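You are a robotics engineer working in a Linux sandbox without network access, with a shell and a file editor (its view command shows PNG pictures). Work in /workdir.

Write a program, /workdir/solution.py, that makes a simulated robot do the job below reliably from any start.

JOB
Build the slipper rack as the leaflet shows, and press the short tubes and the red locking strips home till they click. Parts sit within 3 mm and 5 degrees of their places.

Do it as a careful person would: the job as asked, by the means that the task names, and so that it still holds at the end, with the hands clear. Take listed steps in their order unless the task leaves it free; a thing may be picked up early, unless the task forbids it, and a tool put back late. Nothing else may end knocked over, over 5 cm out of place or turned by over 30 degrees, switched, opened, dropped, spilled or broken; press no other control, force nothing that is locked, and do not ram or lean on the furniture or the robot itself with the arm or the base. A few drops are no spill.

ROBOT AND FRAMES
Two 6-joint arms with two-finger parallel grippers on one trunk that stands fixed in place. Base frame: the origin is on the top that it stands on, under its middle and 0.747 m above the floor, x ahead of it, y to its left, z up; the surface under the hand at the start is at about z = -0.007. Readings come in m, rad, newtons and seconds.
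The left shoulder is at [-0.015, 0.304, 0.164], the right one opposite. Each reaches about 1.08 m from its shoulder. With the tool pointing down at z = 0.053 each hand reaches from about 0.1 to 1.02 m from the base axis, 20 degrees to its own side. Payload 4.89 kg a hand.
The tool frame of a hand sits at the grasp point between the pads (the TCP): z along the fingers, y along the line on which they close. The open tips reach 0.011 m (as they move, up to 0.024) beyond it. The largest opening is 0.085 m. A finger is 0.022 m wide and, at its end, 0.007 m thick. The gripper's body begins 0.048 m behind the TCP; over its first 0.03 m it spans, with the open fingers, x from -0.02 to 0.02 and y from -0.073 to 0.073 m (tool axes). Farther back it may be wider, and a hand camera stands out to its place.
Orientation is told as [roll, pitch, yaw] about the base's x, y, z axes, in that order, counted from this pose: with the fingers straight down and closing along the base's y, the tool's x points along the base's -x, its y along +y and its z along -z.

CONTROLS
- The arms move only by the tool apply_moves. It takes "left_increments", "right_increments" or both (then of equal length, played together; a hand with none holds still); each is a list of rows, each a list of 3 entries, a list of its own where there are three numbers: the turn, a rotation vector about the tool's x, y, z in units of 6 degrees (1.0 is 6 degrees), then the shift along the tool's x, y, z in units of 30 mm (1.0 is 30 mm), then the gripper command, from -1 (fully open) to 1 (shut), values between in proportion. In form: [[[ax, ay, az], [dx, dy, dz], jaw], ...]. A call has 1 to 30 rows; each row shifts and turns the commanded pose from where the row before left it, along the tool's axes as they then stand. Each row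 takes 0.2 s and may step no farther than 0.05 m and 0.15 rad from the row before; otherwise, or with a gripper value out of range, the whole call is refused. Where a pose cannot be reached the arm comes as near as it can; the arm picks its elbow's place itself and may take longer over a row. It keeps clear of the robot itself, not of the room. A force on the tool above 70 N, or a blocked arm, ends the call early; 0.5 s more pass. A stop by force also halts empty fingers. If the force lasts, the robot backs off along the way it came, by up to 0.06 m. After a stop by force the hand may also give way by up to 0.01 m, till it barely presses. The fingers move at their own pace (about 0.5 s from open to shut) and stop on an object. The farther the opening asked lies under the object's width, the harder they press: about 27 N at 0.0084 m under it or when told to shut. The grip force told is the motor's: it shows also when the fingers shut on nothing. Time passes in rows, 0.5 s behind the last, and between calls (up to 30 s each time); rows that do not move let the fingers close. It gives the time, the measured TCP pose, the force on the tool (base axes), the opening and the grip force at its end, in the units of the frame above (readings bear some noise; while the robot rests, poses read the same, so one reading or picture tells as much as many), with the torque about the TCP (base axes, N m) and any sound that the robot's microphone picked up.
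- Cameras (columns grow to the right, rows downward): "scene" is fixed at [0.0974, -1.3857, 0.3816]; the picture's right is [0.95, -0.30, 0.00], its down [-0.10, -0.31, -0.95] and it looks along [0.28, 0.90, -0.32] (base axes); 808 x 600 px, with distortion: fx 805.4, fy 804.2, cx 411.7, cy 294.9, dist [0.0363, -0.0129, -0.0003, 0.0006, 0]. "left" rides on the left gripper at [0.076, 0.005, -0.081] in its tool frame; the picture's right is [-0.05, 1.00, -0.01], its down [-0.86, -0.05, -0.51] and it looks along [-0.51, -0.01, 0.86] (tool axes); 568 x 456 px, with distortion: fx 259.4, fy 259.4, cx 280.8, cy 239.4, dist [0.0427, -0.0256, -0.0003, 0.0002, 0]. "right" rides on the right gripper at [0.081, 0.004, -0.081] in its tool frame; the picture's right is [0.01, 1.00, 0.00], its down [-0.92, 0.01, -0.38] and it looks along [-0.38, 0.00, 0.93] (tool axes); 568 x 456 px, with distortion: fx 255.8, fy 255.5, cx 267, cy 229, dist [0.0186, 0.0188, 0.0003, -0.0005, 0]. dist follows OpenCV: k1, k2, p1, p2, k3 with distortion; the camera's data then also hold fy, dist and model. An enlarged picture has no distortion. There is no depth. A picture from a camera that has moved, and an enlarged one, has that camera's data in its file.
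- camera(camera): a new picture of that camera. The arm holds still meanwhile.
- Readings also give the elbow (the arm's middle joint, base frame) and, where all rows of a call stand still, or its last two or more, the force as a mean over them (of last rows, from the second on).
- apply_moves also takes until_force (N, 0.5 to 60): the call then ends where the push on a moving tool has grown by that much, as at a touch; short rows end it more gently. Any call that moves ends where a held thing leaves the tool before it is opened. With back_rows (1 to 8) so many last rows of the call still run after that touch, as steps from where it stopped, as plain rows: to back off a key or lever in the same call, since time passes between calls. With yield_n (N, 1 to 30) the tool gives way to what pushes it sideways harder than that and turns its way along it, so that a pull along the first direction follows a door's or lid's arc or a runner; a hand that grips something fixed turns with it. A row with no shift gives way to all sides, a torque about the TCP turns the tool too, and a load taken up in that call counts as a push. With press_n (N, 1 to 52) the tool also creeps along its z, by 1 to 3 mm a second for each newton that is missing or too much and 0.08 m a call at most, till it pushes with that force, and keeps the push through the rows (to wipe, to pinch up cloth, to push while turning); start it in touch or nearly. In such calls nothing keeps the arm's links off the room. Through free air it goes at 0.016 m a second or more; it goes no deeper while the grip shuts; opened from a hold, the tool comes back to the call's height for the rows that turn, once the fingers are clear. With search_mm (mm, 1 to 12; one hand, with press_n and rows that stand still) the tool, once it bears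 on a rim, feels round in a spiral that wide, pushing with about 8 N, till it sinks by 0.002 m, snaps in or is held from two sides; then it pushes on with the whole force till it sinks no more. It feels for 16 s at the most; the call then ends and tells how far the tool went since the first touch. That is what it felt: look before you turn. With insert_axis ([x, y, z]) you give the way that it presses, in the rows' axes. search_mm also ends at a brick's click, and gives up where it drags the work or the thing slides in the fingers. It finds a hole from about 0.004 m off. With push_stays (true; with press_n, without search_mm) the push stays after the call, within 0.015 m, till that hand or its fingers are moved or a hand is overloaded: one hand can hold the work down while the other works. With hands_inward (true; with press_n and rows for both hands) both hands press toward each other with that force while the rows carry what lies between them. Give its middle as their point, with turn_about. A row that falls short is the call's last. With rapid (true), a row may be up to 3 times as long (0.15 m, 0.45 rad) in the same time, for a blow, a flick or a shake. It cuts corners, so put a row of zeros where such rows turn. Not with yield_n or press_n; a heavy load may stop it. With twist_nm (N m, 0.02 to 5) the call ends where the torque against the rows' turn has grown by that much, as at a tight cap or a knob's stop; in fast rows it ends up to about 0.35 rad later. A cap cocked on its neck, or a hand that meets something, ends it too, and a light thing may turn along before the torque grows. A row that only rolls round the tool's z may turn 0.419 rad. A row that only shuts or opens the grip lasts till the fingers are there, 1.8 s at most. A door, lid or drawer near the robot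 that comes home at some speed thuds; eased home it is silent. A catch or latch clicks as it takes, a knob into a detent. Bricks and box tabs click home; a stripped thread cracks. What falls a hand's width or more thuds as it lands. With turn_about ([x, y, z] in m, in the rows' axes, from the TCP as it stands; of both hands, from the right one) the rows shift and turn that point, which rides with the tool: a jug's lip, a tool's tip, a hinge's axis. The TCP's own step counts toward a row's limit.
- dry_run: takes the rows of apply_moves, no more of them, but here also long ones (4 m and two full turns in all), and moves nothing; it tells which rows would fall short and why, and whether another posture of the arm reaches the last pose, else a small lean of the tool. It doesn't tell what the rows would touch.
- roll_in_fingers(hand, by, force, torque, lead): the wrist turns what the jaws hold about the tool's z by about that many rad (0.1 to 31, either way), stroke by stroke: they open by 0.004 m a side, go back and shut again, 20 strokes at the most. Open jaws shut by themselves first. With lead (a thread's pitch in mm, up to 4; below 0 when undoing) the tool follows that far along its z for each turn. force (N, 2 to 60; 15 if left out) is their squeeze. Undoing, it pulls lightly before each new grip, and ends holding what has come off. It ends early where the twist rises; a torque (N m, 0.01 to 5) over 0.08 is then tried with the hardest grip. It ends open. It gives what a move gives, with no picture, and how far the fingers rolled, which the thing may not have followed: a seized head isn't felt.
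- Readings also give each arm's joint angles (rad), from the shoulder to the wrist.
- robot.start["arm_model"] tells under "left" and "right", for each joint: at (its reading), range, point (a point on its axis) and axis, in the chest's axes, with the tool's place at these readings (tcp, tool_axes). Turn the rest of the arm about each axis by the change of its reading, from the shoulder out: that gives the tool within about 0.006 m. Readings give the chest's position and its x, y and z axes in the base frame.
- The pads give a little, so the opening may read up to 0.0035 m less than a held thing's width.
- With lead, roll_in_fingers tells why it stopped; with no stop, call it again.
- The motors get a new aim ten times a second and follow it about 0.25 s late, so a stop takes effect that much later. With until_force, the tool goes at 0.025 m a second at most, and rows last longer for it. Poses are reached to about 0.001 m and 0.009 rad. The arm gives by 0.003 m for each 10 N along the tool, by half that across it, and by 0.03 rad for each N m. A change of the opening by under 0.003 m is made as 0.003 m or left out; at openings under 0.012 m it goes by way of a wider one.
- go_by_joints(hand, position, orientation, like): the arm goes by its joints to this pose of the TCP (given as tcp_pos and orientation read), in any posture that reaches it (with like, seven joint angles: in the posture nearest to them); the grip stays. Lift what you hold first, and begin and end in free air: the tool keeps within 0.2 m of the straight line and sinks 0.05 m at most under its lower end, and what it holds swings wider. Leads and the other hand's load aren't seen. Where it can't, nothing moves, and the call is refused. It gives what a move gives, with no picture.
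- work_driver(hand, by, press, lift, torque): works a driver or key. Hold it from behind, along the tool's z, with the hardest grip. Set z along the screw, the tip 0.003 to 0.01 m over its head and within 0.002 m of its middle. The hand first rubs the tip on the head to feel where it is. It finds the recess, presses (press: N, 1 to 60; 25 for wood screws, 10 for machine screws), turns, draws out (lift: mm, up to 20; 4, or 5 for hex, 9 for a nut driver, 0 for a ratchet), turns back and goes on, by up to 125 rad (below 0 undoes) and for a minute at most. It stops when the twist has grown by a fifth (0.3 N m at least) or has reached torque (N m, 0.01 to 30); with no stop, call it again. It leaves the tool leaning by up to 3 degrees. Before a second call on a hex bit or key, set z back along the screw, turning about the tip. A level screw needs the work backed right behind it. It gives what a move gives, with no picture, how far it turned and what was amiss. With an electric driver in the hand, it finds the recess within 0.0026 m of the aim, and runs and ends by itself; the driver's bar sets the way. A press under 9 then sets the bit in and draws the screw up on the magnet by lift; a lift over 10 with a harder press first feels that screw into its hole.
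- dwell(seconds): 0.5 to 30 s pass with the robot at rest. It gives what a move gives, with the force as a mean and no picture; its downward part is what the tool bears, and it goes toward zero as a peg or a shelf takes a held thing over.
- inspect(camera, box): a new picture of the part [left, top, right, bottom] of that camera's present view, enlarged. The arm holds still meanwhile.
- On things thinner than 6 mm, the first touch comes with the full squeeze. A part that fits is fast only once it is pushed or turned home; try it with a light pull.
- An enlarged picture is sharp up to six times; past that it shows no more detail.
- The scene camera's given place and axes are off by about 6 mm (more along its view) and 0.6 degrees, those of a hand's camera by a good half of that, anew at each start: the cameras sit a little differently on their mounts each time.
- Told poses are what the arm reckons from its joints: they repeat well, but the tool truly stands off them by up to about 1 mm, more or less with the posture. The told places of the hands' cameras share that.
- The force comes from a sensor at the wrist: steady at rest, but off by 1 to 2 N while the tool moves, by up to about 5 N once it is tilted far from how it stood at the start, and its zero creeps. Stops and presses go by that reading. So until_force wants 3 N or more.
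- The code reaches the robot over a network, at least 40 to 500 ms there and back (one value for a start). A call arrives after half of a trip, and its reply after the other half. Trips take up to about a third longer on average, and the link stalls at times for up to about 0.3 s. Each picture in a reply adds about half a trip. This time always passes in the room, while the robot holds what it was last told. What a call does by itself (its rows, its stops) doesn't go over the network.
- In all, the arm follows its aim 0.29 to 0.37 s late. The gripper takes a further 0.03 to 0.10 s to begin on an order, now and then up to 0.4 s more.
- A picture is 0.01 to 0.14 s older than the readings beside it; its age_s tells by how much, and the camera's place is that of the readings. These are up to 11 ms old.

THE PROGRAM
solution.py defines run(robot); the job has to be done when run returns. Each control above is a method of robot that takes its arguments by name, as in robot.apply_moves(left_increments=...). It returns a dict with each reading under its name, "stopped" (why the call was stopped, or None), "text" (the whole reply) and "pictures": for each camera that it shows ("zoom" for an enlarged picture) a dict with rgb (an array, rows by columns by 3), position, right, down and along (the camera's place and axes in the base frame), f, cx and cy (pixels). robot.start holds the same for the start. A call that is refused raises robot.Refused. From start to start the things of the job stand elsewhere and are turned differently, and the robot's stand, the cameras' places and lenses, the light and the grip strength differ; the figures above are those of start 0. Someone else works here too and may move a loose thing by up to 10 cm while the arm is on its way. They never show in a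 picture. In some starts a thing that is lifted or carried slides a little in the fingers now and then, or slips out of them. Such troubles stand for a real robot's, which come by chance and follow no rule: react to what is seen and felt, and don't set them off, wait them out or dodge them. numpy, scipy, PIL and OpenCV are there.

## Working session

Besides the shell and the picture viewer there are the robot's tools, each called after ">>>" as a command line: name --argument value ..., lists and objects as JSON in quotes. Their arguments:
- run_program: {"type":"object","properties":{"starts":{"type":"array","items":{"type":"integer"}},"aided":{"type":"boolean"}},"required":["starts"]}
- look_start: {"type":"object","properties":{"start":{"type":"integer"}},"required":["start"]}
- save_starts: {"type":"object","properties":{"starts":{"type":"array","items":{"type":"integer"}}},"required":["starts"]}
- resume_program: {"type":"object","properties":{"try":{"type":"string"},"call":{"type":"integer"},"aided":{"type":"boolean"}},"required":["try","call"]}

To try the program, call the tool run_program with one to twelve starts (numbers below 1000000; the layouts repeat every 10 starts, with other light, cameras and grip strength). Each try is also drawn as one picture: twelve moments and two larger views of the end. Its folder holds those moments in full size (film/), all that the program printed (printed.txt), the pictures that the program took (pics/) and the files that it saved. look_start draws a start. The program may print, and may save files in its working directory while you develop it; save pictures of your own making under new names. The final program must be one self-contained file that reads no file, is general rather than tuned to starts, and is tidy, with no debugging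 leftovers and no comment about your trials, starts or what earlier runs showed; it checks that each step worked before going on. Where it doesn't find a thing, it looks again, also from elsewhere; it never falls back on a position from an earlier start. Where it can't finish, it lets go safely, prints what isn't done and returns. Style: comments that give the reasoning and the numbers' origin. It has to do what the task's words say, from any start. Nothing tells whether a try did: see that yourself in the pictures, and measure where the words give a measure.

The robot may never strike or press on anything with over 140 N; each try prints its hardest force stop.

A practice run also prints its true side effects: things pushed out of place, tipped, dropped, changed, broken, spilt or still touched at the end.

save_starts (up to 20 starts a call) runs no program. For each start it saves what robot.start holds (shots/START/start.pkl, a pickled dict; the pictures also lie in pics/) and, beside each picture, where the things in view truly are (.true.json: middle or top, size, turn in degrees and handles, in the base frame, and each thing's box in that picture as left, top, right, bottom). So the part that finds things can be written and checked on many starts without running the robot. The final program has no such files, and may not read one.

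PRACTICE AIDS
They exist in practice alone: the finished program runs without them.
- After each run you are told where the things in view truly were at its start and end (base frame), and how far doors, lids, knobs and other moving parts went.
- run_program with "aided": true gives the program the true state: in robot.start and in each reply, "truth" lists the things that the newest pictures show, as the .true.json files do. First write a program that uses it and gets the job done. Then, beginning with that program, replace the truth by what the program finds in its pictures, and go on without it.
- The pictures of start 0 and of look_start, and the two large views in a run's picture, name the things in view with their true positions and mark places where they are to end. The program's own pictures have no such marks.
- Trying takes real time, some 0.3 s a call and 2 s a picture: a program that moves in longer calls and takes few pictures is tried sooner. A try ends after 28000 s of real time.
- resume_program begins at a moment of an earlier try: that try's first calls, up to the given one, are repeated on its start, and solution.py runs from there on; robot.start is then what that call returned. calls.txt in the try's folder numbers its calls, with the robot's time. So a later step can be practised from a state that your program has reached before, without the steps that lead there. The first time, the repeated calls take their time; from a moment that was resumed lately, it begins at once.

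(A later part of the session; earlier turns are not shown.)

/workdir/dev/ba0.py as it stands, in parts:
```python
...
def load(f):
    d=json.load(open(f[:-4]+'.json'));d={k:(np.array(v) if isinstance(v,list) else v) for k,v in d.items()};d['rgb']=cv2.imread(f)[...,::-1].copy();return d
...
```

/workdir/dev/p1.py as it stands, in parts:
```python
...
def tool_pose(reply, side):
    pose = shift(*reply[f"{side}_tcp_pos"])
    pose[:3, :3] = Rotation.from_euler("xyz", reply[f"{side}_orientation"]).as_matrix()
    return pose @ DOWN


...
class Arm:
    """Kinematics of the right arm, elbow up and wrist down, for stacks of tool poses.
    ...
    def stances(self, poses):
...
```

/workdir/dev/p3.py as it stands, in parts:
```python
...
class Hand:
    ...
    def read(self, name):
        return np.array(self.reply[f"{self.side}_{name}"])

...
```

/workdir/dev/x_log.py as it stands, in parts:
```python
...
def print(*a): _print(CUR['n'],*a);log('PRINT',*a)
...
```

>>> run_program --starts '[60,61,63,66]' --aided true

```text
start 60: the program ran to its end; ended at 551 s after 423 calls; force stops 0; side effects: rack post was dropped, not set down; picture: runs/032_start60/film.png
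truly, at the start (base frame, m): slipper rack base middle [0.36, -0.397, 0.015], turned -81.0 degrees; side bar middle [0.371, -0.662, 0.015], turned -87.0 degrees; side bar middle [0.362, -0.718, 0.015], turned -85.0 degrees; long tube middle [0.325, -0.005, 0.012], turned -169.0 degrees; long tube middle [0.333, -0.048, 0.012], turned -169.0 degrees; long tube middle [0.342, -0.094, 0.012], turned -169.0 degrees; long tube middle [0.351, -0.138, 0.012], turned -169.0 degrees; long tube middle [0.359, -0.183, 0.012], turned -169.0 degrees; short tube middle [0.266, -0.617, 0.074], turned -124.0 degrees; short tube middle [0.315, -0.613, 0.074], turned 39.0 degrees; short tube middle [0.365, -0.609, 0.074], turned 168.0 degrees; short tube middle [0.414, -0.605, 0.074], turned -121.0 degrees; locking strip middle [0.441, -0.759, 0.0], turned -80.0 degrees; locking strip middle [0.448, -0.845, 0.0], turned -89.0 degrees; tube rest middle [0.342, -0.093, 0.003], turned -79.0 degrees; kitchen roll middle [0.596, 0.199, 0.108], turned -18.0 degrees
truly, at the end (base frame, m): slipper rack base middle [0.374, -0.392, 0.015], turned -83.0 degrees; side bar middle [0.371, -0.662, 0.015], turned -87.0 degrees; side bar middle [0.362, -0.718, 0.015], turned -85.0 degrees; long tube middle [0.325, -0.005, 0.012], turned -169.0 degrees; long tube middle [0.333, -0.048, 0.012], turned -169.0 degrees; long tube middle [0.342, -0.094, 0.012], turned -169.0 degrees; long tube middle [0.351, -0.138, 0.012], turned -169.0 degrees; long tube middle [0.359, -0.183, 0.012], turned -169.0 degrees; short tube middle [0.458, -0.232, 0.084], turned -116.0 degrees; short tube middle [0.493, -0.528, 0.084], turned -143.0 degrees; short tube middle [0.41, -0.395, 0.035], turned 161.0 degrees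; short tube middle [0.414, -0.605, 0.074], turned -121.0 degrees; locking strip middle [0.441, -0.759, 0.0], turned -80.0 degrees; locking strip middle [0.448, -0.845, 0.0], turned -89.0 degrees; kitchen roll middle [0.596, 0.199, 0.108], turned -18.0 degrees; brown mailer tuck flap middle [0.415, -1.011, -0.005], turned to -0.0 degrees (shut 90.0, open 0.0)
truly, parts that move: brown mailer left lid wing turns from 90 (shut) to 0 (open) degrees: 0 at the start, 0 to 0 on the way, 0 at the end; brown mailer left back ear turns from 90 (shut) to 0 (open) degrees: 0 at the start, 0 to 0 on the way, 0 at the end; brown mailer lid turns from 90 (shut) to 0 (open) degrees: -0 at the start, -0 to -0 on the way, -0 at the end; brown mailer tuck flap turns from 90 (shut) to 0 (open) degrees: -0 at the start, -0 to -0 on the way, -0 at the end; brown mailer back wall turns from 90 (shut) to 0 (open) degrees: -0 at the start, -0 to -0 on the way, -0 at the end; brown mailer right lid wing turns from 90 (shut) to 0 (open) degrees: 0 at the start, 0 to 0 on the way, 0 at the end
53 Trying again: a part slipped out of the fingers.
109 Trying again: a part slipped out of the fingers.
166 Trying again: a part slipped out of the fingers.
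422 Giving up: a post was not found.
423 Not built in: post, post, bar, bar, tube, tube, tube, tube, tube, strip, strip.
423 calls 423 real 564s

start 61: the program ran to its end; ended at 52 s after 56 calls; force stops 0; side effects: none; picture: runs/032_start61/film.png
truly, at the start (base frame, m): slipper rack base middle [0.367, -0.314, 0.012], turned -96.0 degrees; side bar middle [0.242, -0.589, 0.012], turned -89.0 degrees; side bar middle [0.356, -0.631, 0.012], turned -74.0 degrees; long tube middle [0.323, 0.059, 0.01], turned -168.0 degrees; long tube middle [0.331, 0.018, 0.01], turned -168.0 degrees; long tube middle [0.34, -0.023, 0.01], turned -168.0 degrees; long tube middle [0.349, -0.064, 0.01], turned -168.0 degrees; long tube middle [0.358, -0.105, 0.01], turned -168.0 degrees; short tube middle [0.214, -0.515, 0.067], turned -25.0 degrees; short tube middle [0.26, -0.513, 0.067], turned -106.0 degrees; short tube middle [0.306, -0.511, 0.067], turned 148.0 degrees; short tube middle [0.352, -0.509, 0.067], turned 58.0 degrees; locking strip middle [0.316, -0.784, -0.002], turned -69.0 degrees; leaflet middle [0.607, -0.293, 0.125], turned -91.0 degrees; tube rest middle [0.34, -0.024, 0.001], turned -78.0 degrees; brown mailer left front ear middle [0.114, -0.946, -0.007], turned to -0.0 degrees (shut 90.0, open 0.0)
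truly, at the end (base frame, m): slipper rack base middle [0.367, -0.314, 0.012], turned -96.0 degrees; side bar middle [0.242, -0.589, 0.012], turned -89.0 degrees; side bar middle [0.356, -0.631, 0.012], turned -74.0 degrees; long tube middle [0.323, 0.059, 0.01], turned -168.0 degrees; long tube middle [0.331, 0.018, 0.01], turned -168.0 degrees; long tube middle [0.34, -0.023, 0.01], turned -168.0 degrees; long tube middle [0.349, -0.064, 0.01], turned -168.0 degrees; long tube middle [0.358, -0.105, 0.01], turned -168.0 degrees; short tube middle [0.214, -0.515, 0.067], turned -25.0 degrees; short tube middle [0.26, -0.513, 0.067], turned -106.0 degrees; short tube middle [0.306, -0.511, 0.067], turned 148.0 degrees; short tube middle [0.352, -0.509, 0.067], turned 58.0 degrees; locking strip middle [0.316, -0.784, -0.002], turned -69.0 degrees; peg rest middle [0.366, 0.322, -0.002], turned -87.0 degrees; brown mailer left inner wall middle [0.224, -0.892, -0.007], turned to 0.0 degrees (shut 90.0, open 0.0); brown mailer left wall top middle [0.217, -0.926, -0.007], turned to 0.0 degrees (shut 90.0, open 0.0)
truly, parts that move: brown mailer left front ear turns from 90 (shut) to 0 (open) degrees: -0 at the start, -0 to -0 on the way, -0 at the end; brown mailer left wall top turns from 90 (shut) to 0 (open) degrees: 0 at the start, 0 to 0 on the way, 0 at the end; brown mailer left outer wall turns from 90 (shut) to 0 (open) degrees: 0 at the start, 0 to 0 on the way, 0 at the end; brown mailer left inner wall turns from 90 (shut) to 0 (open) degrees: 0 at the start, 0 to 0 on the way, 0 at the end; brown mailer left back ear turns from 90 (shut) to 0 (open) degrees: 0 at the start, 0 to 0 on the way, 0 at the end
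55 Giving up: OpenCV(4.12.0) /io/opencv/modules/imgproc/src/templmatch.cpp:1168: error: (-215:Assertion failed) (depth == CV_8U || depth == CV_32F) && type == _templ.type() && _img.dims() <= 2 in function 'matchTemplate'
.
56 Not built in: post, post, post, post, bar, bar, tube, tube, tube, tube, tube, strip, strip.
56 calls 56 real 53s

start 63: the program ran to its end; ended at 434 s after 250 calls; force stops 0; side effects: rack post was dropped, not set down; picture: runs/032_start63/film.png
truly, at the start (base frame, m): slipper rack base middle [0.306, -0.391, 0.009], turned -88.0 degrees; side bar middle [0.226, -0.663, 0.009], turned -87.0 degrees; side bar middle [0.185, -0.715, 0.009], turned -92.0 degrees; long tube middle [0.339, -0.037, 0.007], turned 170.0 degrees; long tube middle [0.332, -0.076, 0.007], turned 170.0 degrees; long tube middle [0.325, -0.117, 0.007], turned 170.0 degrees; long tube middle [0.318, -0.155, 0.007], turned 170.0 degrees; long tube middle [0.311, -0.195, 0.007], turned 170.0 degrees; short tube middle [0.18, -0.585, 0.062], turned 115.0 degrees; short tube middle [0.224, -0.586, 0.062], turned -63.0 degrees; short tube middle [0.269, -0.586, 0.062], turned -133.0 degrees; short tube middle [0.313, -0.587, 0.062], turned -160.0 degrees; locking strip middle [0.196, -0.764, -0.004], turned -95.0 degrees; locking strip middle [0.139, -0.813, -0.004], turned -108.0 degrees; brown mailer tuck flap middle [0.328, -1.027, -0.008], turned to -0.0 degrees (shut 90.0, open 0.0); brown mailer left lid wing middle [0.192, -0.959, -0.008], turned to 0.0 degrees (shut 90.0, open 0.0)
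truly, at the end (base frame, m): slipper rack base middle [0.363, -0.389, 0.009], turned -90.0 degrees; side bar middle [0.226, -0.665, 0.009], turned -88.0 degrees; side bar middle [0.185, -0.715, 0.009], turned -92.0 degrees; long tube middle [0.339, -0.037, 0.007], turned 170.0 degrees; long tube middle [0.332, -0.076, 0.007], turned 170.0 degrees; long tube middle [0.325, -0.117, 0.007], turned 170.0 degrees; long tube middle [0.318, -0.155, 0.007], turned 170.0 degrees; long tube middle [0.311, -0.195, 0.007], turned 170.0 degrees; short tube middle [0.454, -0.256, 0.071], turned -75.0 degrees; short tube middle [0.251, -0.644, -0.002], turned -88.0 degrees; short tube middle [0.454, -0.522, 0.071], turned -79.0 degrees; short tube middle [0.271, -0.256, 0.071], turned 57.0 degrees; locking strip middle [0.196, -0.764, -0.004], turned -95.0 degrees; locking strip middle [0.139, -0.813, -0.004], turned -108.0 degrees; tube rest middle [0.325, -0.116, -0.001], turned -100.0 degrees; leaflet middle [0.593, 0.495, 0.123], turned -92.0 degrees
truly, parts that move: brown mailer tuck flap turns from 90 (shut) to 0 (open) degrees: -0 at the start, -0 to -0 on the way, -0 at the end; brown mailer left lid wing turns from 90 (shut) to 0 (open) degrees: 0 at the start, 0 to 0 on the way, 0 at the end; brown mailer lid turns from 90 (shut) to 0 (open) degrees: -0 at the start, -0 to -0 on the way, -0 at the end
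59 Trying again: a part slipped out of the fingers.
115 Trying again: a part slipped out of the fingers.
139 Trying again: no grasp of a post is within reach.
139 Trying again: no grasp of a post is within reach.
150 Trying again: a part slipped out of the fingers.
194 Trying again: no grasp of a post is within reach.
194 Trying again: no grasp of a post is within reach.
194 Trying again: no grasp of a post is within reach.
205 Trying again: a part slipped out of the fingers.
249 Trying again: no grasp of a post is within reach.
249 Trying again: no grasp of a post is within reach.
249 Trying again: no grasp of a post is within reach.
249 Trying again: no grasp of a post is within reach.
249 Trying again: no grasp of a post is within reach.
249 Trying again: no grasp of a post is within reach.
249 Trying again: no grasp of a post is within reach.
249 Giving up: no grasp of a post is within reach.
250 Not built in: post, bar, bar, tube, tube, tube, tube, tube, strip, strip.
250 calls 250 real 437s

start 66: the program ran to its end; ended at 673 s after 434 calls; force stops 0; side effects: none; picture: runs/032_start66/film.png
truly, at the start (base frame, m): slipper rack base middle [0.307, -0.337, 0.015], turned -96.0 degrees; side bar middle [0.324, -0.601, 0.015], turned -91.0 degrees; side bar middle [0.283, -0.653, 0.015], turned -89.0 degrees; long tube middle [0.382, 0.03, 0.012], turned 169.0 degrees; long tube middle [0.374, -0.01, 0.012], turned 169.0 degrees; long tube middle [0.366, -0.052, 0.012], turned 169.0 degrees; long tube middle [0.359, -0.09, 0.012], turned 169.0 degrees; long tube middle [0.351, -0.13, 0.012], turned 169.0 degrees; short tube middle [0.213, -0.535, 0.068], turned -134.0 degrees; short tube middle [0.257, -0.539, 0.068],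 turned 93.0 degrees; short tube middle [0.302, -0.543, 0.068], turned -131.0 degrees; short tube middle [0.346, -0.547, 0.068], turned -134.0 degrees; locking strip middle [0.273, -0.71, 0.001], turned -84.0 degrees; locking strip middle [0.23, -0.798, 0.001], turned -78.0 degrees; kitchen roll middle [0.351, -0.953, 0.11], turned 29.0 degrees; tube rest middle [0.366, -0.051, 0.004], turned -101.0 degrees
truly, at the end (base frame, m): slipper rack base middle [0.383, -0.338, 0.015], turned -89.0 degrees; side bar middle [0.324, -0.605, 0.015], turned -89.0 degrees; side bar middle [0.379, -0.568, 0.032], turned -89.0 degrees; long tube middle [0.382, 0.03, 0.012], turned 169.0 degrees; long tube middle [0.374, -0.01, 0.012], turned 169.0 degrees; long tube middle [0.366, -0.052, 0.012], turned 169.0 degrees; long tube middle [0.359, -0.09, 0.012], turned 169.0 degrees; long tube middle [0.351, -0.13, 0.012], turned 169.0 degrees; short tube middle [0.472, -0.203, 0.077], turned -52.0 degrees; short tube middle [0.478, -0.47, 0.077], turned -33.0 degrees; short tube middle [0.294, -0.474, 0.077], turned 101.0 degrees; locking strip middle [0.273, -0.71, 0.001], turned -84.0 degrees; locking strip middle [0.23, -0.798, 0.001], turned -78.0 degrees; kitchen roll middle [0.351, -0.953, 0.11], turned 29.0 degrees; leaflet middle [0.602, -1.184, 0.128], turned -91.0 degrees; brown mailer tuck flap middle [0.36, -1.158, -0.003], turned to -0.0 degrees (shut 90.0, open 0.0)
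truly, parts that move: brown mailer left lid wing turns from 90 (shut) to 0 (open) degrees: 0 at the start, 0 to 0 on the way, 0 at the end; brown mailer left back ear turns from 90 (shut) to 0 (open) degrees: 0 at the start, 0 to 0 on the way, 0 at the end; brown mailer tuck flap turns from 90 (shut) to 0 (open) degrees: -0 at the start, -0 to -0 on the way, -0 at the end
59 Trying again: a part slipped out of the fingers.
112 Trying again: a part slipped out of the fingers.
185 Trying again: a post was not where it had been.
196 Trying again: a part slipped out of the fingers.
289 Trying again: a part slipped out of the fingers.
345 Trying again: a part slipped out of the fingers.
433 Giving up: a bar was not found.
434 Not built in: bar, bar, tube, tube, tube, tube, tube, strip, strip.
434 calls 434 real 635s
```

```bash
cd /workdir; cut -c1-330 runs/032_start61/log.txt | head -40
```

```text
  3 DRY row 19, 20, 21, 22, 23, 24, 25, 26, 27, 28, 29 (row 19: joint 3 at its end (1 is at the shoulder); short by 0.008 m and 0.07 rad; another posture of t
  3   FAILED travel [295.3 -1005.7 351.0]
  4 DRY row 16, 17, 18, 19, 20, 21, 23, 25, 26, 27, 28, 29 (row 16: joint 3 at its end (1 is at the shoulder); short by 0.007 m and 0.035 rad; another posture
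  4   FAILED travel [355.3 -1004.2 381.0]
  5 DRY row 20, 21, 23, 24, 25, 26, 27, 28, 29 (row 20: joint 3 at its end (1 is at the shoulder); short by 0.004 m and 0.035 rad; another posture of the arm 
  5   FAILED travel [215.3 -1004.2 381.0]
  9 DRY row 28, 29 (row 28: joint 1 at its end (1 is at the shoulder); short by 0.007 m and 0.0 rad; another posture of the arm reaches the last pose)
  9   FAILED travel [325.7 -604.7 351.0]
 10 DRY row 27, 28, 29 (row 27: joint 1 at its end (1 is at the shoulder); short by 0.012 m and 0.0 rad; another posture of the arm reaches the last pose)
 10   FAILED travel [384.2 -604.7 381.0]
 14 DRY row 4, 5, 6, 7, 8, 9, 10, 11, 12, 13, 14, 15, 16, 17, 18, 19, 20, 21, 22, 23, 24, 25, 26, 27, 28, 29 (row 4: joint 1 at its end (1 is at the shoulder)
 14   FAILED travel [325.7 -374.7 351.0]
 15 DRY row 4, 5, 6, 7, 8, 9, 10, 11, 12, 13, 14, 15, 16, 17, 18, 19, 20, 21, 22, 23, 24, 25, 26, 27, 28, 29 (row 4: joint 1 at its end (1 is at the shoulder)
 15   FAILED travel [384.2 -374.7 381.0]
 16 DRY row 4, 5, 6, 7, 8, 9, 10, 11, 12, 13, 14, 15, 16, 17, 18, 19, 20, 21, 22, 23, 24, 25, 26, 27, 28, 29 (row 4: joint 1 at its end (1 is at the shoulder)
 16   FAILED travel [244.2 -374.7 381.0]
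 17 DRY row 5, 7, 8, 9, 10, 11, 12, 13, 14, 15, 16, 17, 18, 19, 20, 21, 22, 23, 24, 25, 26, 27, 28, 29 (row 5: joint 1 at its end (1 is at the shoulder); shor
 17   FAILED travel [462.7 -374.7 411.0]
 18 DRY row 3, 4, 5, 6, 7, 8, 9, 10, 11, 12, 13, 14, 15, 16, 17, 18, 19, 20, 21, 22, 23, 24, 25, 26, 27, 28, 29 (row 3: joint 1 at its end (1 is at the should
 18   FAILED travel [325.7 -104.7 351.0]
 19 DRY row 3, 4, 5, 6, 7, 8, 9, 10, 11, 12, 13, 14, 15, 16, 17, 18, 19, 20, 21, 22, 23, 24, 25, 26, 27, 28, 29 (row 3: joint 1 at its end (1 is at the should
 19   FAILED travel [384.2 -104.7 381.0]
 20 DRY row 3, 4, 5, 6, 7, 8, 9, 10, 11, 12, 13, 14, 15, 16, 17, 18, 19, 20, 21, 22, 23, 24, 25, 26, 27, 28, 29 (row 3: joint 1 at its end (1 is at the should
 20   FAILED travel [244.2 -104.7 381.0]
 21 DRY row 4, 5, 6, 7, 8, 9, 10, 11, 12, 13, 14, 15, 16, 17, 18, 19, 20, 21, 22, 23, 24, 25, 26, 27, 28, 29 (row 4: joint 1 at its end (1 is at the shoulder)
 21   FAILED travel [462.7 -104.7 411.0]
 21   fit calibrate base [0.85 0.99] [0.7 8.1 -0.4 -0.0 0.0 -8.7] TRUE-ERR [8.4 0.0 0.5] 
 21   stock False [('base', '[375.4 -314.0]'), ('holder', '[291.3 -511.6]'), ('strip', '[325.3 -786.8]'), ('leaflet', '[521.6 -294.0]')] k 0.9988 [-7.4] zeros [-0.1 -0.0 -0.0 -0.1] mount [-0.5 0.0 -2.1 -5.6 7.7 -3.3]
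 22 DRY row 4, 5, 7, 9, 11, 13, 15, 17, 19, 21, 23, 25, 27, 29 (row 4: joint 1 at its end (1 is at the shoulder); short by 0.007 m and 0.035 rad; another post
 22   FAILED travel [410.1 -406.6 323.5]
 23 DRY row 5, 7, 9, 11, 13, 15, 17, 19, 21, 23, 25, 27, 29 (row 5: joint 1 at its end (1 is at the shoulder); short by 0.015 m and 0.087 rad; another posture
 23   FAILED travel [470.1 -419.3 353.5]
 24 DRY row 4, 5, 6, 7, 8, 9, 10, 11, 12, 13, 15, 17, 19, 21, 23, 25, 27, 29 (row 4: joint 1 at its end (1 is at the shoulder); short by 0.006 m and 0.035 rad
 24   FAILED travel [330.1 -419.3 353.5]
 25 DRY row 5, 7, 9, 11, 13, 15, 17, 19, 21, 23, 25, 27, 29 (row 5: joint 1 at its end (1 is at the shoulder); short by 0.009 m and 0.035 rad; another posture
 25   FAILED travel [550.1 -432.0 383.5]
 26 DRY row 3, 4, 5, 6, 7, 8, 9, 10, 11, 12, 13, 14, 15, 16, 17, 18, 19, 20, 21, 22, 23, 24, 25, 26, 27, 28, 29 (row 3: joint 1 at its end (1 is at the should
 26   FAILED travel [410.2 -208.9 291.7]
 27 DRY row 4, 5, 6, 7, 8, 9, 10, 11, 12, 13, 14, 15, 16, 17, 18, 19, 20, 21, 22, 23, 24, 25, 26, 27, 28, 29 (row 4: joint 1 at its end (1 is at the shoulder)
 27   FAILED travel [470.2 -202.8 321.7]
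```

```bash
cd /workdir && cat > tmp/q.py <<'E'
import pickle,numpy as np,glob,json
exec(open('/workdir/dev/s.py').read())
for f in sorted(glob.glob('shots/*/start.pkl'),key=lambda f:int(f.split('/')[1])):
    s=pickle.load(open(f,'rb'));a=Arm(s)
    print(f.split('/')[1],np.round(s['right_tcp_pos'],3),np.round(s['right_orientation'],2),np.round(s['right_joint angles'],2),a.stances([tool_pose(s,'right')])[0].round(2),a.shoulder)
print(s['arm_model']['right']['range'])
E
python3 tmp/q.py; head -12 runs/032_start61/calls.txt; for f in runs/032_start61/pics/*right.json; do python3 -c "
import json;j=json.load(open('$f'));print('$f'[-14:],j['position'],j['along'])"; done
```

```text
0 [ 0.207 -0.925  0.353] [0. 0. 0.] [-1.55  0.04  0.    1.52  1.55  1.57 -1.54] [-1.54  0.51  0.43  0.    1.57 -1.54] [ 0.06  -0.42   0.164]
1 [ 0.208 -0.91   0.253] [0. 0. 0.] [-1.54  0.03  0.    1.78  1.81  1.57 -1.54] [-1.54  0.49  0.33  0.    1.57 -1.54] [ 0.06  -0.42   0.164]
2 [ 0.349 -0.903  0.301] [0. 0. 0.] [-1.27  0.13  0.    1.54  1.68  1.57 -1.27] [-1.27  0.55  0.38  0.    1.57 -1.27] [ 0.06  -0.42   0.164]
3 [ 0.351 -0.89   0.347] [-0.  0.  0.] [-1.26  0.1   0.    1.46  1.57  1.57 -1.26] [-1.26  0.54  0.42  0.    1.57 -1.26] [ 0.06  -0.42   0.164]
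4 [ 0.351 -0.893  0.349] [-0. -0.  0.] [-1.26  0.11  0.    1.45  1.56  1.57 -1.26] [-1.26  0.54  0.43  0.    1.57 -1.26] [ 0.06  -0.42   0.164]
5 [ 0.35  -0.898  0.315] [0. 0. 0.] [-1.27  0.12  0.    1.52  1.65  1.57 -1.27] [-1.27  0.54  0.39  0.    1.57 -1.27] [ 0.06  -0.42   0.164]
6 [ 0.207 -0.923  0.354] [0. 0. 0.] [-1.54  0.04  0.    1.52  1.55  1.57 -1.54] [-1.54  0.51  0.43  0.    1.57 -1.54] [ 0.06  -0.42   0.164]
7 [ 0.35  -0.522  0.335] [0. 0. 0.] [-0.79 -0.52  0.    1.98  1.45  1.57 -0.79] [-0.79  0.28  0.41  0.    1.57 -0.79] [ 0.06  -0.42   0.164]
8 [ 0.349 -0.904  0.292] [0. 0. 0.] [-1.27  0.14  0.    1.56  1.7   1.57 -1.27] [-1.27  0.55  0.37  0.    1.57 -1.27] [ 0.06  -0.42   0.164]
9 [ 0.207 -0.925  0.284] [0. 0. 0.] [-1.55  0.05  0.    1.68  1.73  1.57 -1.55] [-1.55  0.51  0.36  0.    1.57 -1.55] [ 0.06  -0.42   0.164]
10 [ 0.207 -0.925  0.29 ] [0. 0. 0.] [-1.55  0.05  0.    1.66  1.71  1.57 -1.55] [-1.55  0.51  0.37  0.    1.57 -1.55] [ 0.06  -0.42   0.164]
11 [ 0.137 -0.657  0.307] [0. 0. 0.] [ 2.45 -1.55  0.    1.84  0.3   1.57  2.45] [-1.83  0.21  0.39 -0.    1.57 -1.83] [ 0.06  -0.42   0.164]
12 [ 0.349 -0.906  0.263] [0. 0. 0.] [-1.27  0.15  0.    1.62  1.78  1.57 -1.27] [-1.27  0.55  0.34  0.    1.57 -1.27] [ 0.06  -0.42   0.164]
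13 [ 0.35  -0.896  0.286] [0. 0. 0.] [-1.26  0.13  0.    1.59  1.72  1.57 -1.27] [-1.27  0.54  0.36 -0.    1.57 -1.27] [ 0.06  -0.42   0.164]
14 [ 0.35  -0.896  0.245] [0. 0. 0.] [-1.26  0.14  0.    1.68  1.82  1.57 -1.26] [-1.27  0.54  0.32  0.    1.57 -1.27] [ 0.06  -0.42   0.164]
15 [ 0.35  -0.897  0.324] [-0. -0.  0.] [-1.27  0.12  0.    1.5   1.63  1.57 -1.27] [-1.27  0.54  0.4   0.    1.57 -1.27] [ 0.06  -0.42   0.164]
16 [ 0.208 -0.918  0.323] [0. 0. 0.] [-1.54  0.02  0.    1.61  1.63  1.57 -1.54] [-1.54  0.5   0.4   0.    1.57 -1.54] [ 0.06  -0.42   0.164]
17 [ 0.364 -0.535  0.272] [0. 0. 0.] [-0.79 -0.48  0.    2.12  1.64  1.57 -0.79] [-0.79  0.3   0.35  0.    1.57 -0.79] [ 0.06  -0.42   0.164]
18 [ 0.349 -0.905  0.332] [0. 0. 0.] [-1.27  0.13  0.    1.46  1.6   1.57 -1.27] [-1.27  0.55  0.41  0.    1.57 -1.27] [ 0.06  -0.42   0.164]
19 [ 0.206 -0.926  0.285] [-0. -0. -0.] [-1.55  0.05  0.    1.68  1.73  1.57 -1.55] [-1.55  0.51  0.36  0.    1.57 -1.54] [ 0.06  -0.42   0.164]
[[-2.96706, 2.96706], [-1.65806, 1.95477], [0.0, 0.0], [0.03491, 2.86234], [-1.15192, 4.76475], [-2.96706, 2.96706], [-3.05433, 3.05433]]
1 4.5 s apply_moves
2 6.7 s apply_moves
3 7.1 s dry_run
4 7.4 s dry_run
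5 7.8 s dry_run
6 8.2 s dry_run
7 11.7 s apply_moves
8 12.0 s camera
9 12.5 s dry_run
10 12.9 s dry_run
11 13.3 s dry_run
12 16.5 s apply_moves
000_right.json [0.0662, -0.9209, 0.4314] [0.484, 0.0567, -0.8733]
009_right.json [0.2767, -0.7991, 0.4527] [0.2217, 0.0543, -0.9736]
015_right.json [0.1954, -0.6004, 0.4835] [0.2153, 0.0589, -0.9747]
049_right.json [0.3072, -0.7597, 0.4528] [0.2156, 0.0586, -0.9747]
```

>>> save_starts --starts '[61]'

```text
shots/61: start.pkl, pics/000_scene.true.json, pics/000_right.true.json, pics/000_left.true.json
```

>>> save_starts --starts '[200,201,202,203,204,205,206,207,208,209,210,211,212,213,214,215,216,217,218,219]'

```text
shots/200: start.pkl, pics/000_scene.true.json, pics/000_right.true.json, pics/000_left.true.json
shots/201: start.pkl, pics/000_scene.true.json, pics/000_right.true.json, pics/000_left.true.json
shots/202: start.pkl, pics/000_scene.true.json, pics/000_right.true.json, pics/000_left.true.json
shots/203: start.pkl, pics/000_scene.true.json, pics/000_right.true.json, pics/000_left.true.json
shots/204: start.pkl, pics/000_scene.true.json, pics/000_right.true.json, pics/000_left.true.json
shots/205: start.pkl, pics/000_scene.true.json, pics/000_right.true.json, pics/000_left.true.json
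shots/206: start.pkl, pics/000_scene.true.json, pics/000_right.true.json, pics/000_left.true.json
shots/207: start.pkl, pics/000_scene.true.json, pics/000_right.true.json, pics/000_left.true.json
shots/208: start.pkl, pics/000_scene.true.json, pics/000_right.true.json, pics/000_left.true.json
shots/209: start.pkl, pics/000_scene.true.json, pics/000_right.true.json, pics/000_left.true.json
shots/210: start.pkl, pics/000_scene.true.json, pics/000_right.true.json, pics/000_left.true.json
shots/211: start.pkl, pics/000_scene.true.json, pics/000_right.true.json, pics/000_left.true.json
shots/212: start.pkl, pics/000_scene.true.json, pics/000_right.true.json, pics/000_left.true.json
shots/213: start.pkl, pics/000_scene.true.json, pics/000_right.true.json, pics/000_left.true.json
shots/214: start.pkl, pics/000_scene.true.json, pics/000_right.true.json, pics/000_left.true.json
shots/215: start.pkl, pics/000_scene.true.json, pics/000_right.true.json, pics/000_left.true.json
shots/216: start.pkl, pics/000_scene.true.json, pics/000_right.true.json, pics/000_left.true.json
shots/217: start.pkl, pics/000_scene.true.json, pics/000_right.true.json, pics/000_left.true.json
shots/218: start.pkl, pics/000_scene.true.json, pics/000_right.true.json, pics/000_left.true.json
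shots/219: start.pkl, pics/000_scene.true.json, pics/000_right.true.json, pics/000_left.true.json
```

>>> save_starts --starts '[220,221,222,223,224,225,226,227,228,229,230,231,232,233,234,235,236,237,238,239]'

```text
shots/220: start.pkl, pics/000_scene.true.json, pics/000_right.true.json, pics/000_left.true.json
shots/221: start.pkl, pics/000_scene.true.json, pics/000_right.true.json, pics/000_left.true.json
shots/222: start.pkl, pics/000_scene.true.json, pics/000_right.true.json, pics/000_left.true.json
shots/223: start.pkl, pics/000_scene.true.json, pics/000_right.true.json, pics/000_left.true.json
shots/224: start.pkl, pics/000_scene.true.json, pics/000_right.true.json, pics/000_left.true.json
shots/225: start.pkl, pics/000_scene.true.json, pics/000_right.true.json, pics/000_left.true.json
shots/226: start.pkl, pics/000_scene.true.json, pics/000_right.true.json, pics/000_left.true.json
shots/227: start.pkl, pics/000_scene.true.json, pics/000_right.true.json, pics/000_left.true.json
shots/228: start.pkl, pics/000_scene.true.json, pics/000_right.true.json, pics/000_left.true.json
shots/229: start.pkl, pics/000_scene.true.json, pics/000_right.true.json, pics/000_left.true.json
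shots/230: start.pkl, pics/000_scene.true.json, pics/000_right.true.json, pics/000_left.true.json
shots/231: start.pkl, pics/000_scene.true.json, pics/000_right.true.json, pics/000_left.true.json
shots/232: start.pkl, pics/000_scene.true.json, pics/000_right.true.json, pics/000_left.true.json
shots/233: start.pkl, pics/000_scene.true.json, pics/000_right.true.json, pics/000_left.true.json
shots/234: start.pkl, pics/000_scene.true.json, pics/000_right.true.json, pics/000_left.true.json
shots/235: start.pkl, pics/000_scene.true.json, pics/000_right.true.json, pics/000_left.true.json
shots/236: start.pkl, pics/000_scene.true.json, pics/000_right.true.json, pics/000_left.true.json
shots/237: start.pkl, pics/000_scene.true.json, pics/000_right.true.json, pics/000_left.true.json
shots/238: start.pkl, pics/000_scene.true.json, pics/000_right.true.json, pics/000_left.true.json
shots/239: start.pkl, pics/000_scene.true.json, pics/000_right.true.json, pics/000_left.true.json
```

>>> save_starts --starts '[240,241,242,243,244,245,246,247,248,249,251,261,271,281,291,257,267,277,287,297]'

```text
shots/240: start.pkl, pics/000_scene.true.json, pics/000_right.true.json, pics/000_left.true.json
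shots/241: start.pkl, pics/000_scene.true.json, pics/000_right.true.json, pics/000_left.true.json
shots/242: start.pkl, pics/000_scene.true.json, pics/000_right.true.json, pics/000_left.true.json
shots/243: start.pkl, pics/000_scene.true.json, pics/000_right.true.json, pics/000_left.true.json
shots/244: start.pkl, pics/000_scene.true.json, pics/000_right.true.json, pics/000_left.true.json
shots/245: start.pkl, pics/000_scene.true.json, pics/000_right.true.json, pics/000_left.true.json
shots/246: start.pkl, pics/000_scene.true.json, pics/000_right.true.json, pics/000_left.true.json
shots/247: start.pkl, pics/000_scene.true.json, pics/000_right.true.json, pics/000_left.true.json
shots/248: start.pkl, pics/000_scene.true.json, pics/000_right.true.json, pics/000_left.true.json
shots/249: start.pkl, pics/000_scene.true.json, pics/000_right.true.json, pics/000_left.true.json
shots/251: start.pkl, pics/000_scene.true.json, pics/000_right.true.json, pics/000_left.true.json
shots/261: start.pkl, pics/000_scene.true.json, pics/000_right.true.json, pics/000_left.true.json
shots/271: start.pkl, pics/000_scene.true.json, pics/000_right.true.json, pics/000_left.true.json
shots/281: start.pkl, pics/000_scene.true.json, pics/000_right.true.json, pics/000_left.true.json
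shots/291: start.pkl, pics/000_scene.true.json, pics/000_right.true.json, pics/000_left.true.json
shots/257: start.pkl, pics/000_scene.true.json, pics/000_right.true.json, pics/000_left.true.json
shots/267: start.pkl, pics/000_scene.true.json, pics/000_right.true.json, pics/000_left.true.json
shots/277: start.pkl, pics/000_scene.true.json, pics/000_right.true.json, pics/000_left.true.json
shots/287: start.pkl, pics/000_scene.true.json, pics/000_right.true.json, pics/000_left.true.json
shots/297: start.pkl, pics/000_scene.true.json, pics/000_right.true.json, pics/000_left.true.json
```

```bash
cd /workdir && cat > tmp/q.py <<'E'
import pickle,numpy as np,glob,json,collections
R=collections.defaultdict(list);L=collections.defaultdict(list)
for f in sorted(glob.glob('shots/*/start.pkl'),key=lambda f:int(f.split('/')[1])):
    s=pickle.load(open(f,'rb'));n=int(f.split('/')[1])
    for D,side in ((R,'right'),(L,'left')): D[round(s[side+'_joint angles'][0],1)].append((n,np.r_[s[side+'_tcp_pos'],s[side+'_joint angles']]))
np.set_printoptions(precision=2,suppress=True,linewidth=200)
for D in (R,L):
    for k,v in sorted(D.items()):
        a=np.array([x[1] for x in v]);print(k,len(v),sorted({x[0]%10 for x in v}),[x[0] for x in v] if len(v)<9 else '',a.min(0),a.max(0))
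    print()
E
python3 tmp/q.py
```

```text
-1.6 2 [1] [211, 281] [ 0.2  -0.87  0.31 -1.55 -0.1   0.    1.69  1.59  1.57 -1.55] [ 0.2  -0.87  0.34 -1.55 -0.09  0.    1.75  1.66  1.57 -1.55]
-1.5 28 [0, 1, 6, 7, 9]  [ 0.2  -0.93  0.25 -1.55 -0.09  0.    1.51  1.54  1.57 -1.55] [ 0.21 -0.87  0.36 -1.54  0.07  0.    1.78  1.81  1.57 -1.54]
-1.3 28 [2, 3, 4, 5, 8]  [ 0.35 -0.91  0.24 -1.27  0.1   0.    1.41  1.55  1.57 -1.27] [ 0.35 -0.89  0.35 -1.26  0.15  0.    1.68  1.82  1.57 -1.26]
-0.8 6 [1, 4, 7, 8] [7, 17, 227, 238, 244, 271] [ 0.33 -0.54  0.27 -0.82 -0.57  0.    1.94  1.38  1.57 -0.82] [ 0.36 -0.51  0.36 -0.76 -0.48  0.    2.13  1.64  1.57 -0.76]
-0.7 8 [1, 2, 3, 4, 6, 7] [201, 214, 222, 237, 243, 246, 267, 297] [ 0.34 -0.51  0.24 -0.74 -0.59  0.    1.91  1.4   1.57 -0.74] [ 0.38 -0.49  0.36 -0.67 -0.45  0.    2.21  1.69  1.57 -0.67]
-0.6 2 [1, 9] [219, 261] [ 0.37 -0.47  0.28 -0.6  -0.52  0.    2.03  1.51  1.57 -0.6 ] [ 0.38 -0.46  0.31 -0.57 -0.5   0.    2.1   1.6   1.57 -0.58]
-0.5 4 [1, 2, 5, 7] [202, 217, 241, 245] [ 0.39 -0.48  0.27 -0.54 -0.46  0.    1.91  1.56  1.57 -0.54] [ 0.43 -0.45  0.33 -0.51 -0.35  0.    2.12  1.66  1.57 -0.51]
2.0 1 [1] [61] [ 0.14 -0.93  0.35  2.   -1.39  0.    0.93 -0.47  1.57  2.  ] [ 0.14 -0.93  0.35  2.   -1.39  0.    0.93 -0.47  1.57  2.  ]
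2.2 1 [1] [221] [ 0.16 -0.8   0.42  2.17 -1.31  0.    1.16 -0.14  1.57  2.17] [ 0.16 -0.8   0.42  2.17 -1.31  0.    1.16 -0.14  1.57  2.17]
2.5 1 [1] [11] [ 0.14 -0.66  0.31  2.45 -1.55  0.    1.84  0.3   1.57  2.45] [ 0.14 -0.66  0.31  2.45 -1.55  0.    1.84  0.3   1.57  2.45]

0.5 8 [1, 4, 5, 6, 8] [5, 6, 18, 214, 218, 224, 226, 261] [ 0.56 -0.04  0.25  0.49  0.36  0.    1.11  1.55  1.57  0.5 ] [ 0.62 -0.    0.33  0.55  0.54  0.    1.22  1.67  1.57  0.55]
0.6 31 [0, 1, 2, 3, 4, 5, 6, 7, 8, 9]  [ 0.47 -0.1   0.25  0.56  0.2   0.    1.07  1.52  1.57  0.56] [ 0.56 -0.    0.33  0.65  0.52  0.    1.54  1.79  1.57  0.65]
0.7 41 [0, 1, 2, 3, 4, 5, 6, 7, 8, 9]  [ 0.38 -0.09  0.25  0.65  0.07  0.    1.19  1.52  1.57  0.65] [ 0.47 -0.01  0.35  0.74  0.36  0.    1.53  1.76  1.57  0.74]
0.8 1 [7] [217] [ 0.38 -0.06  0.32  0.75  0.18  0.    1.44  1.62  1.57  0.75] [ 0.38 -0.06  0.32  0.75  0.18  0.    1.44  1.62  1.57  0.75]
```

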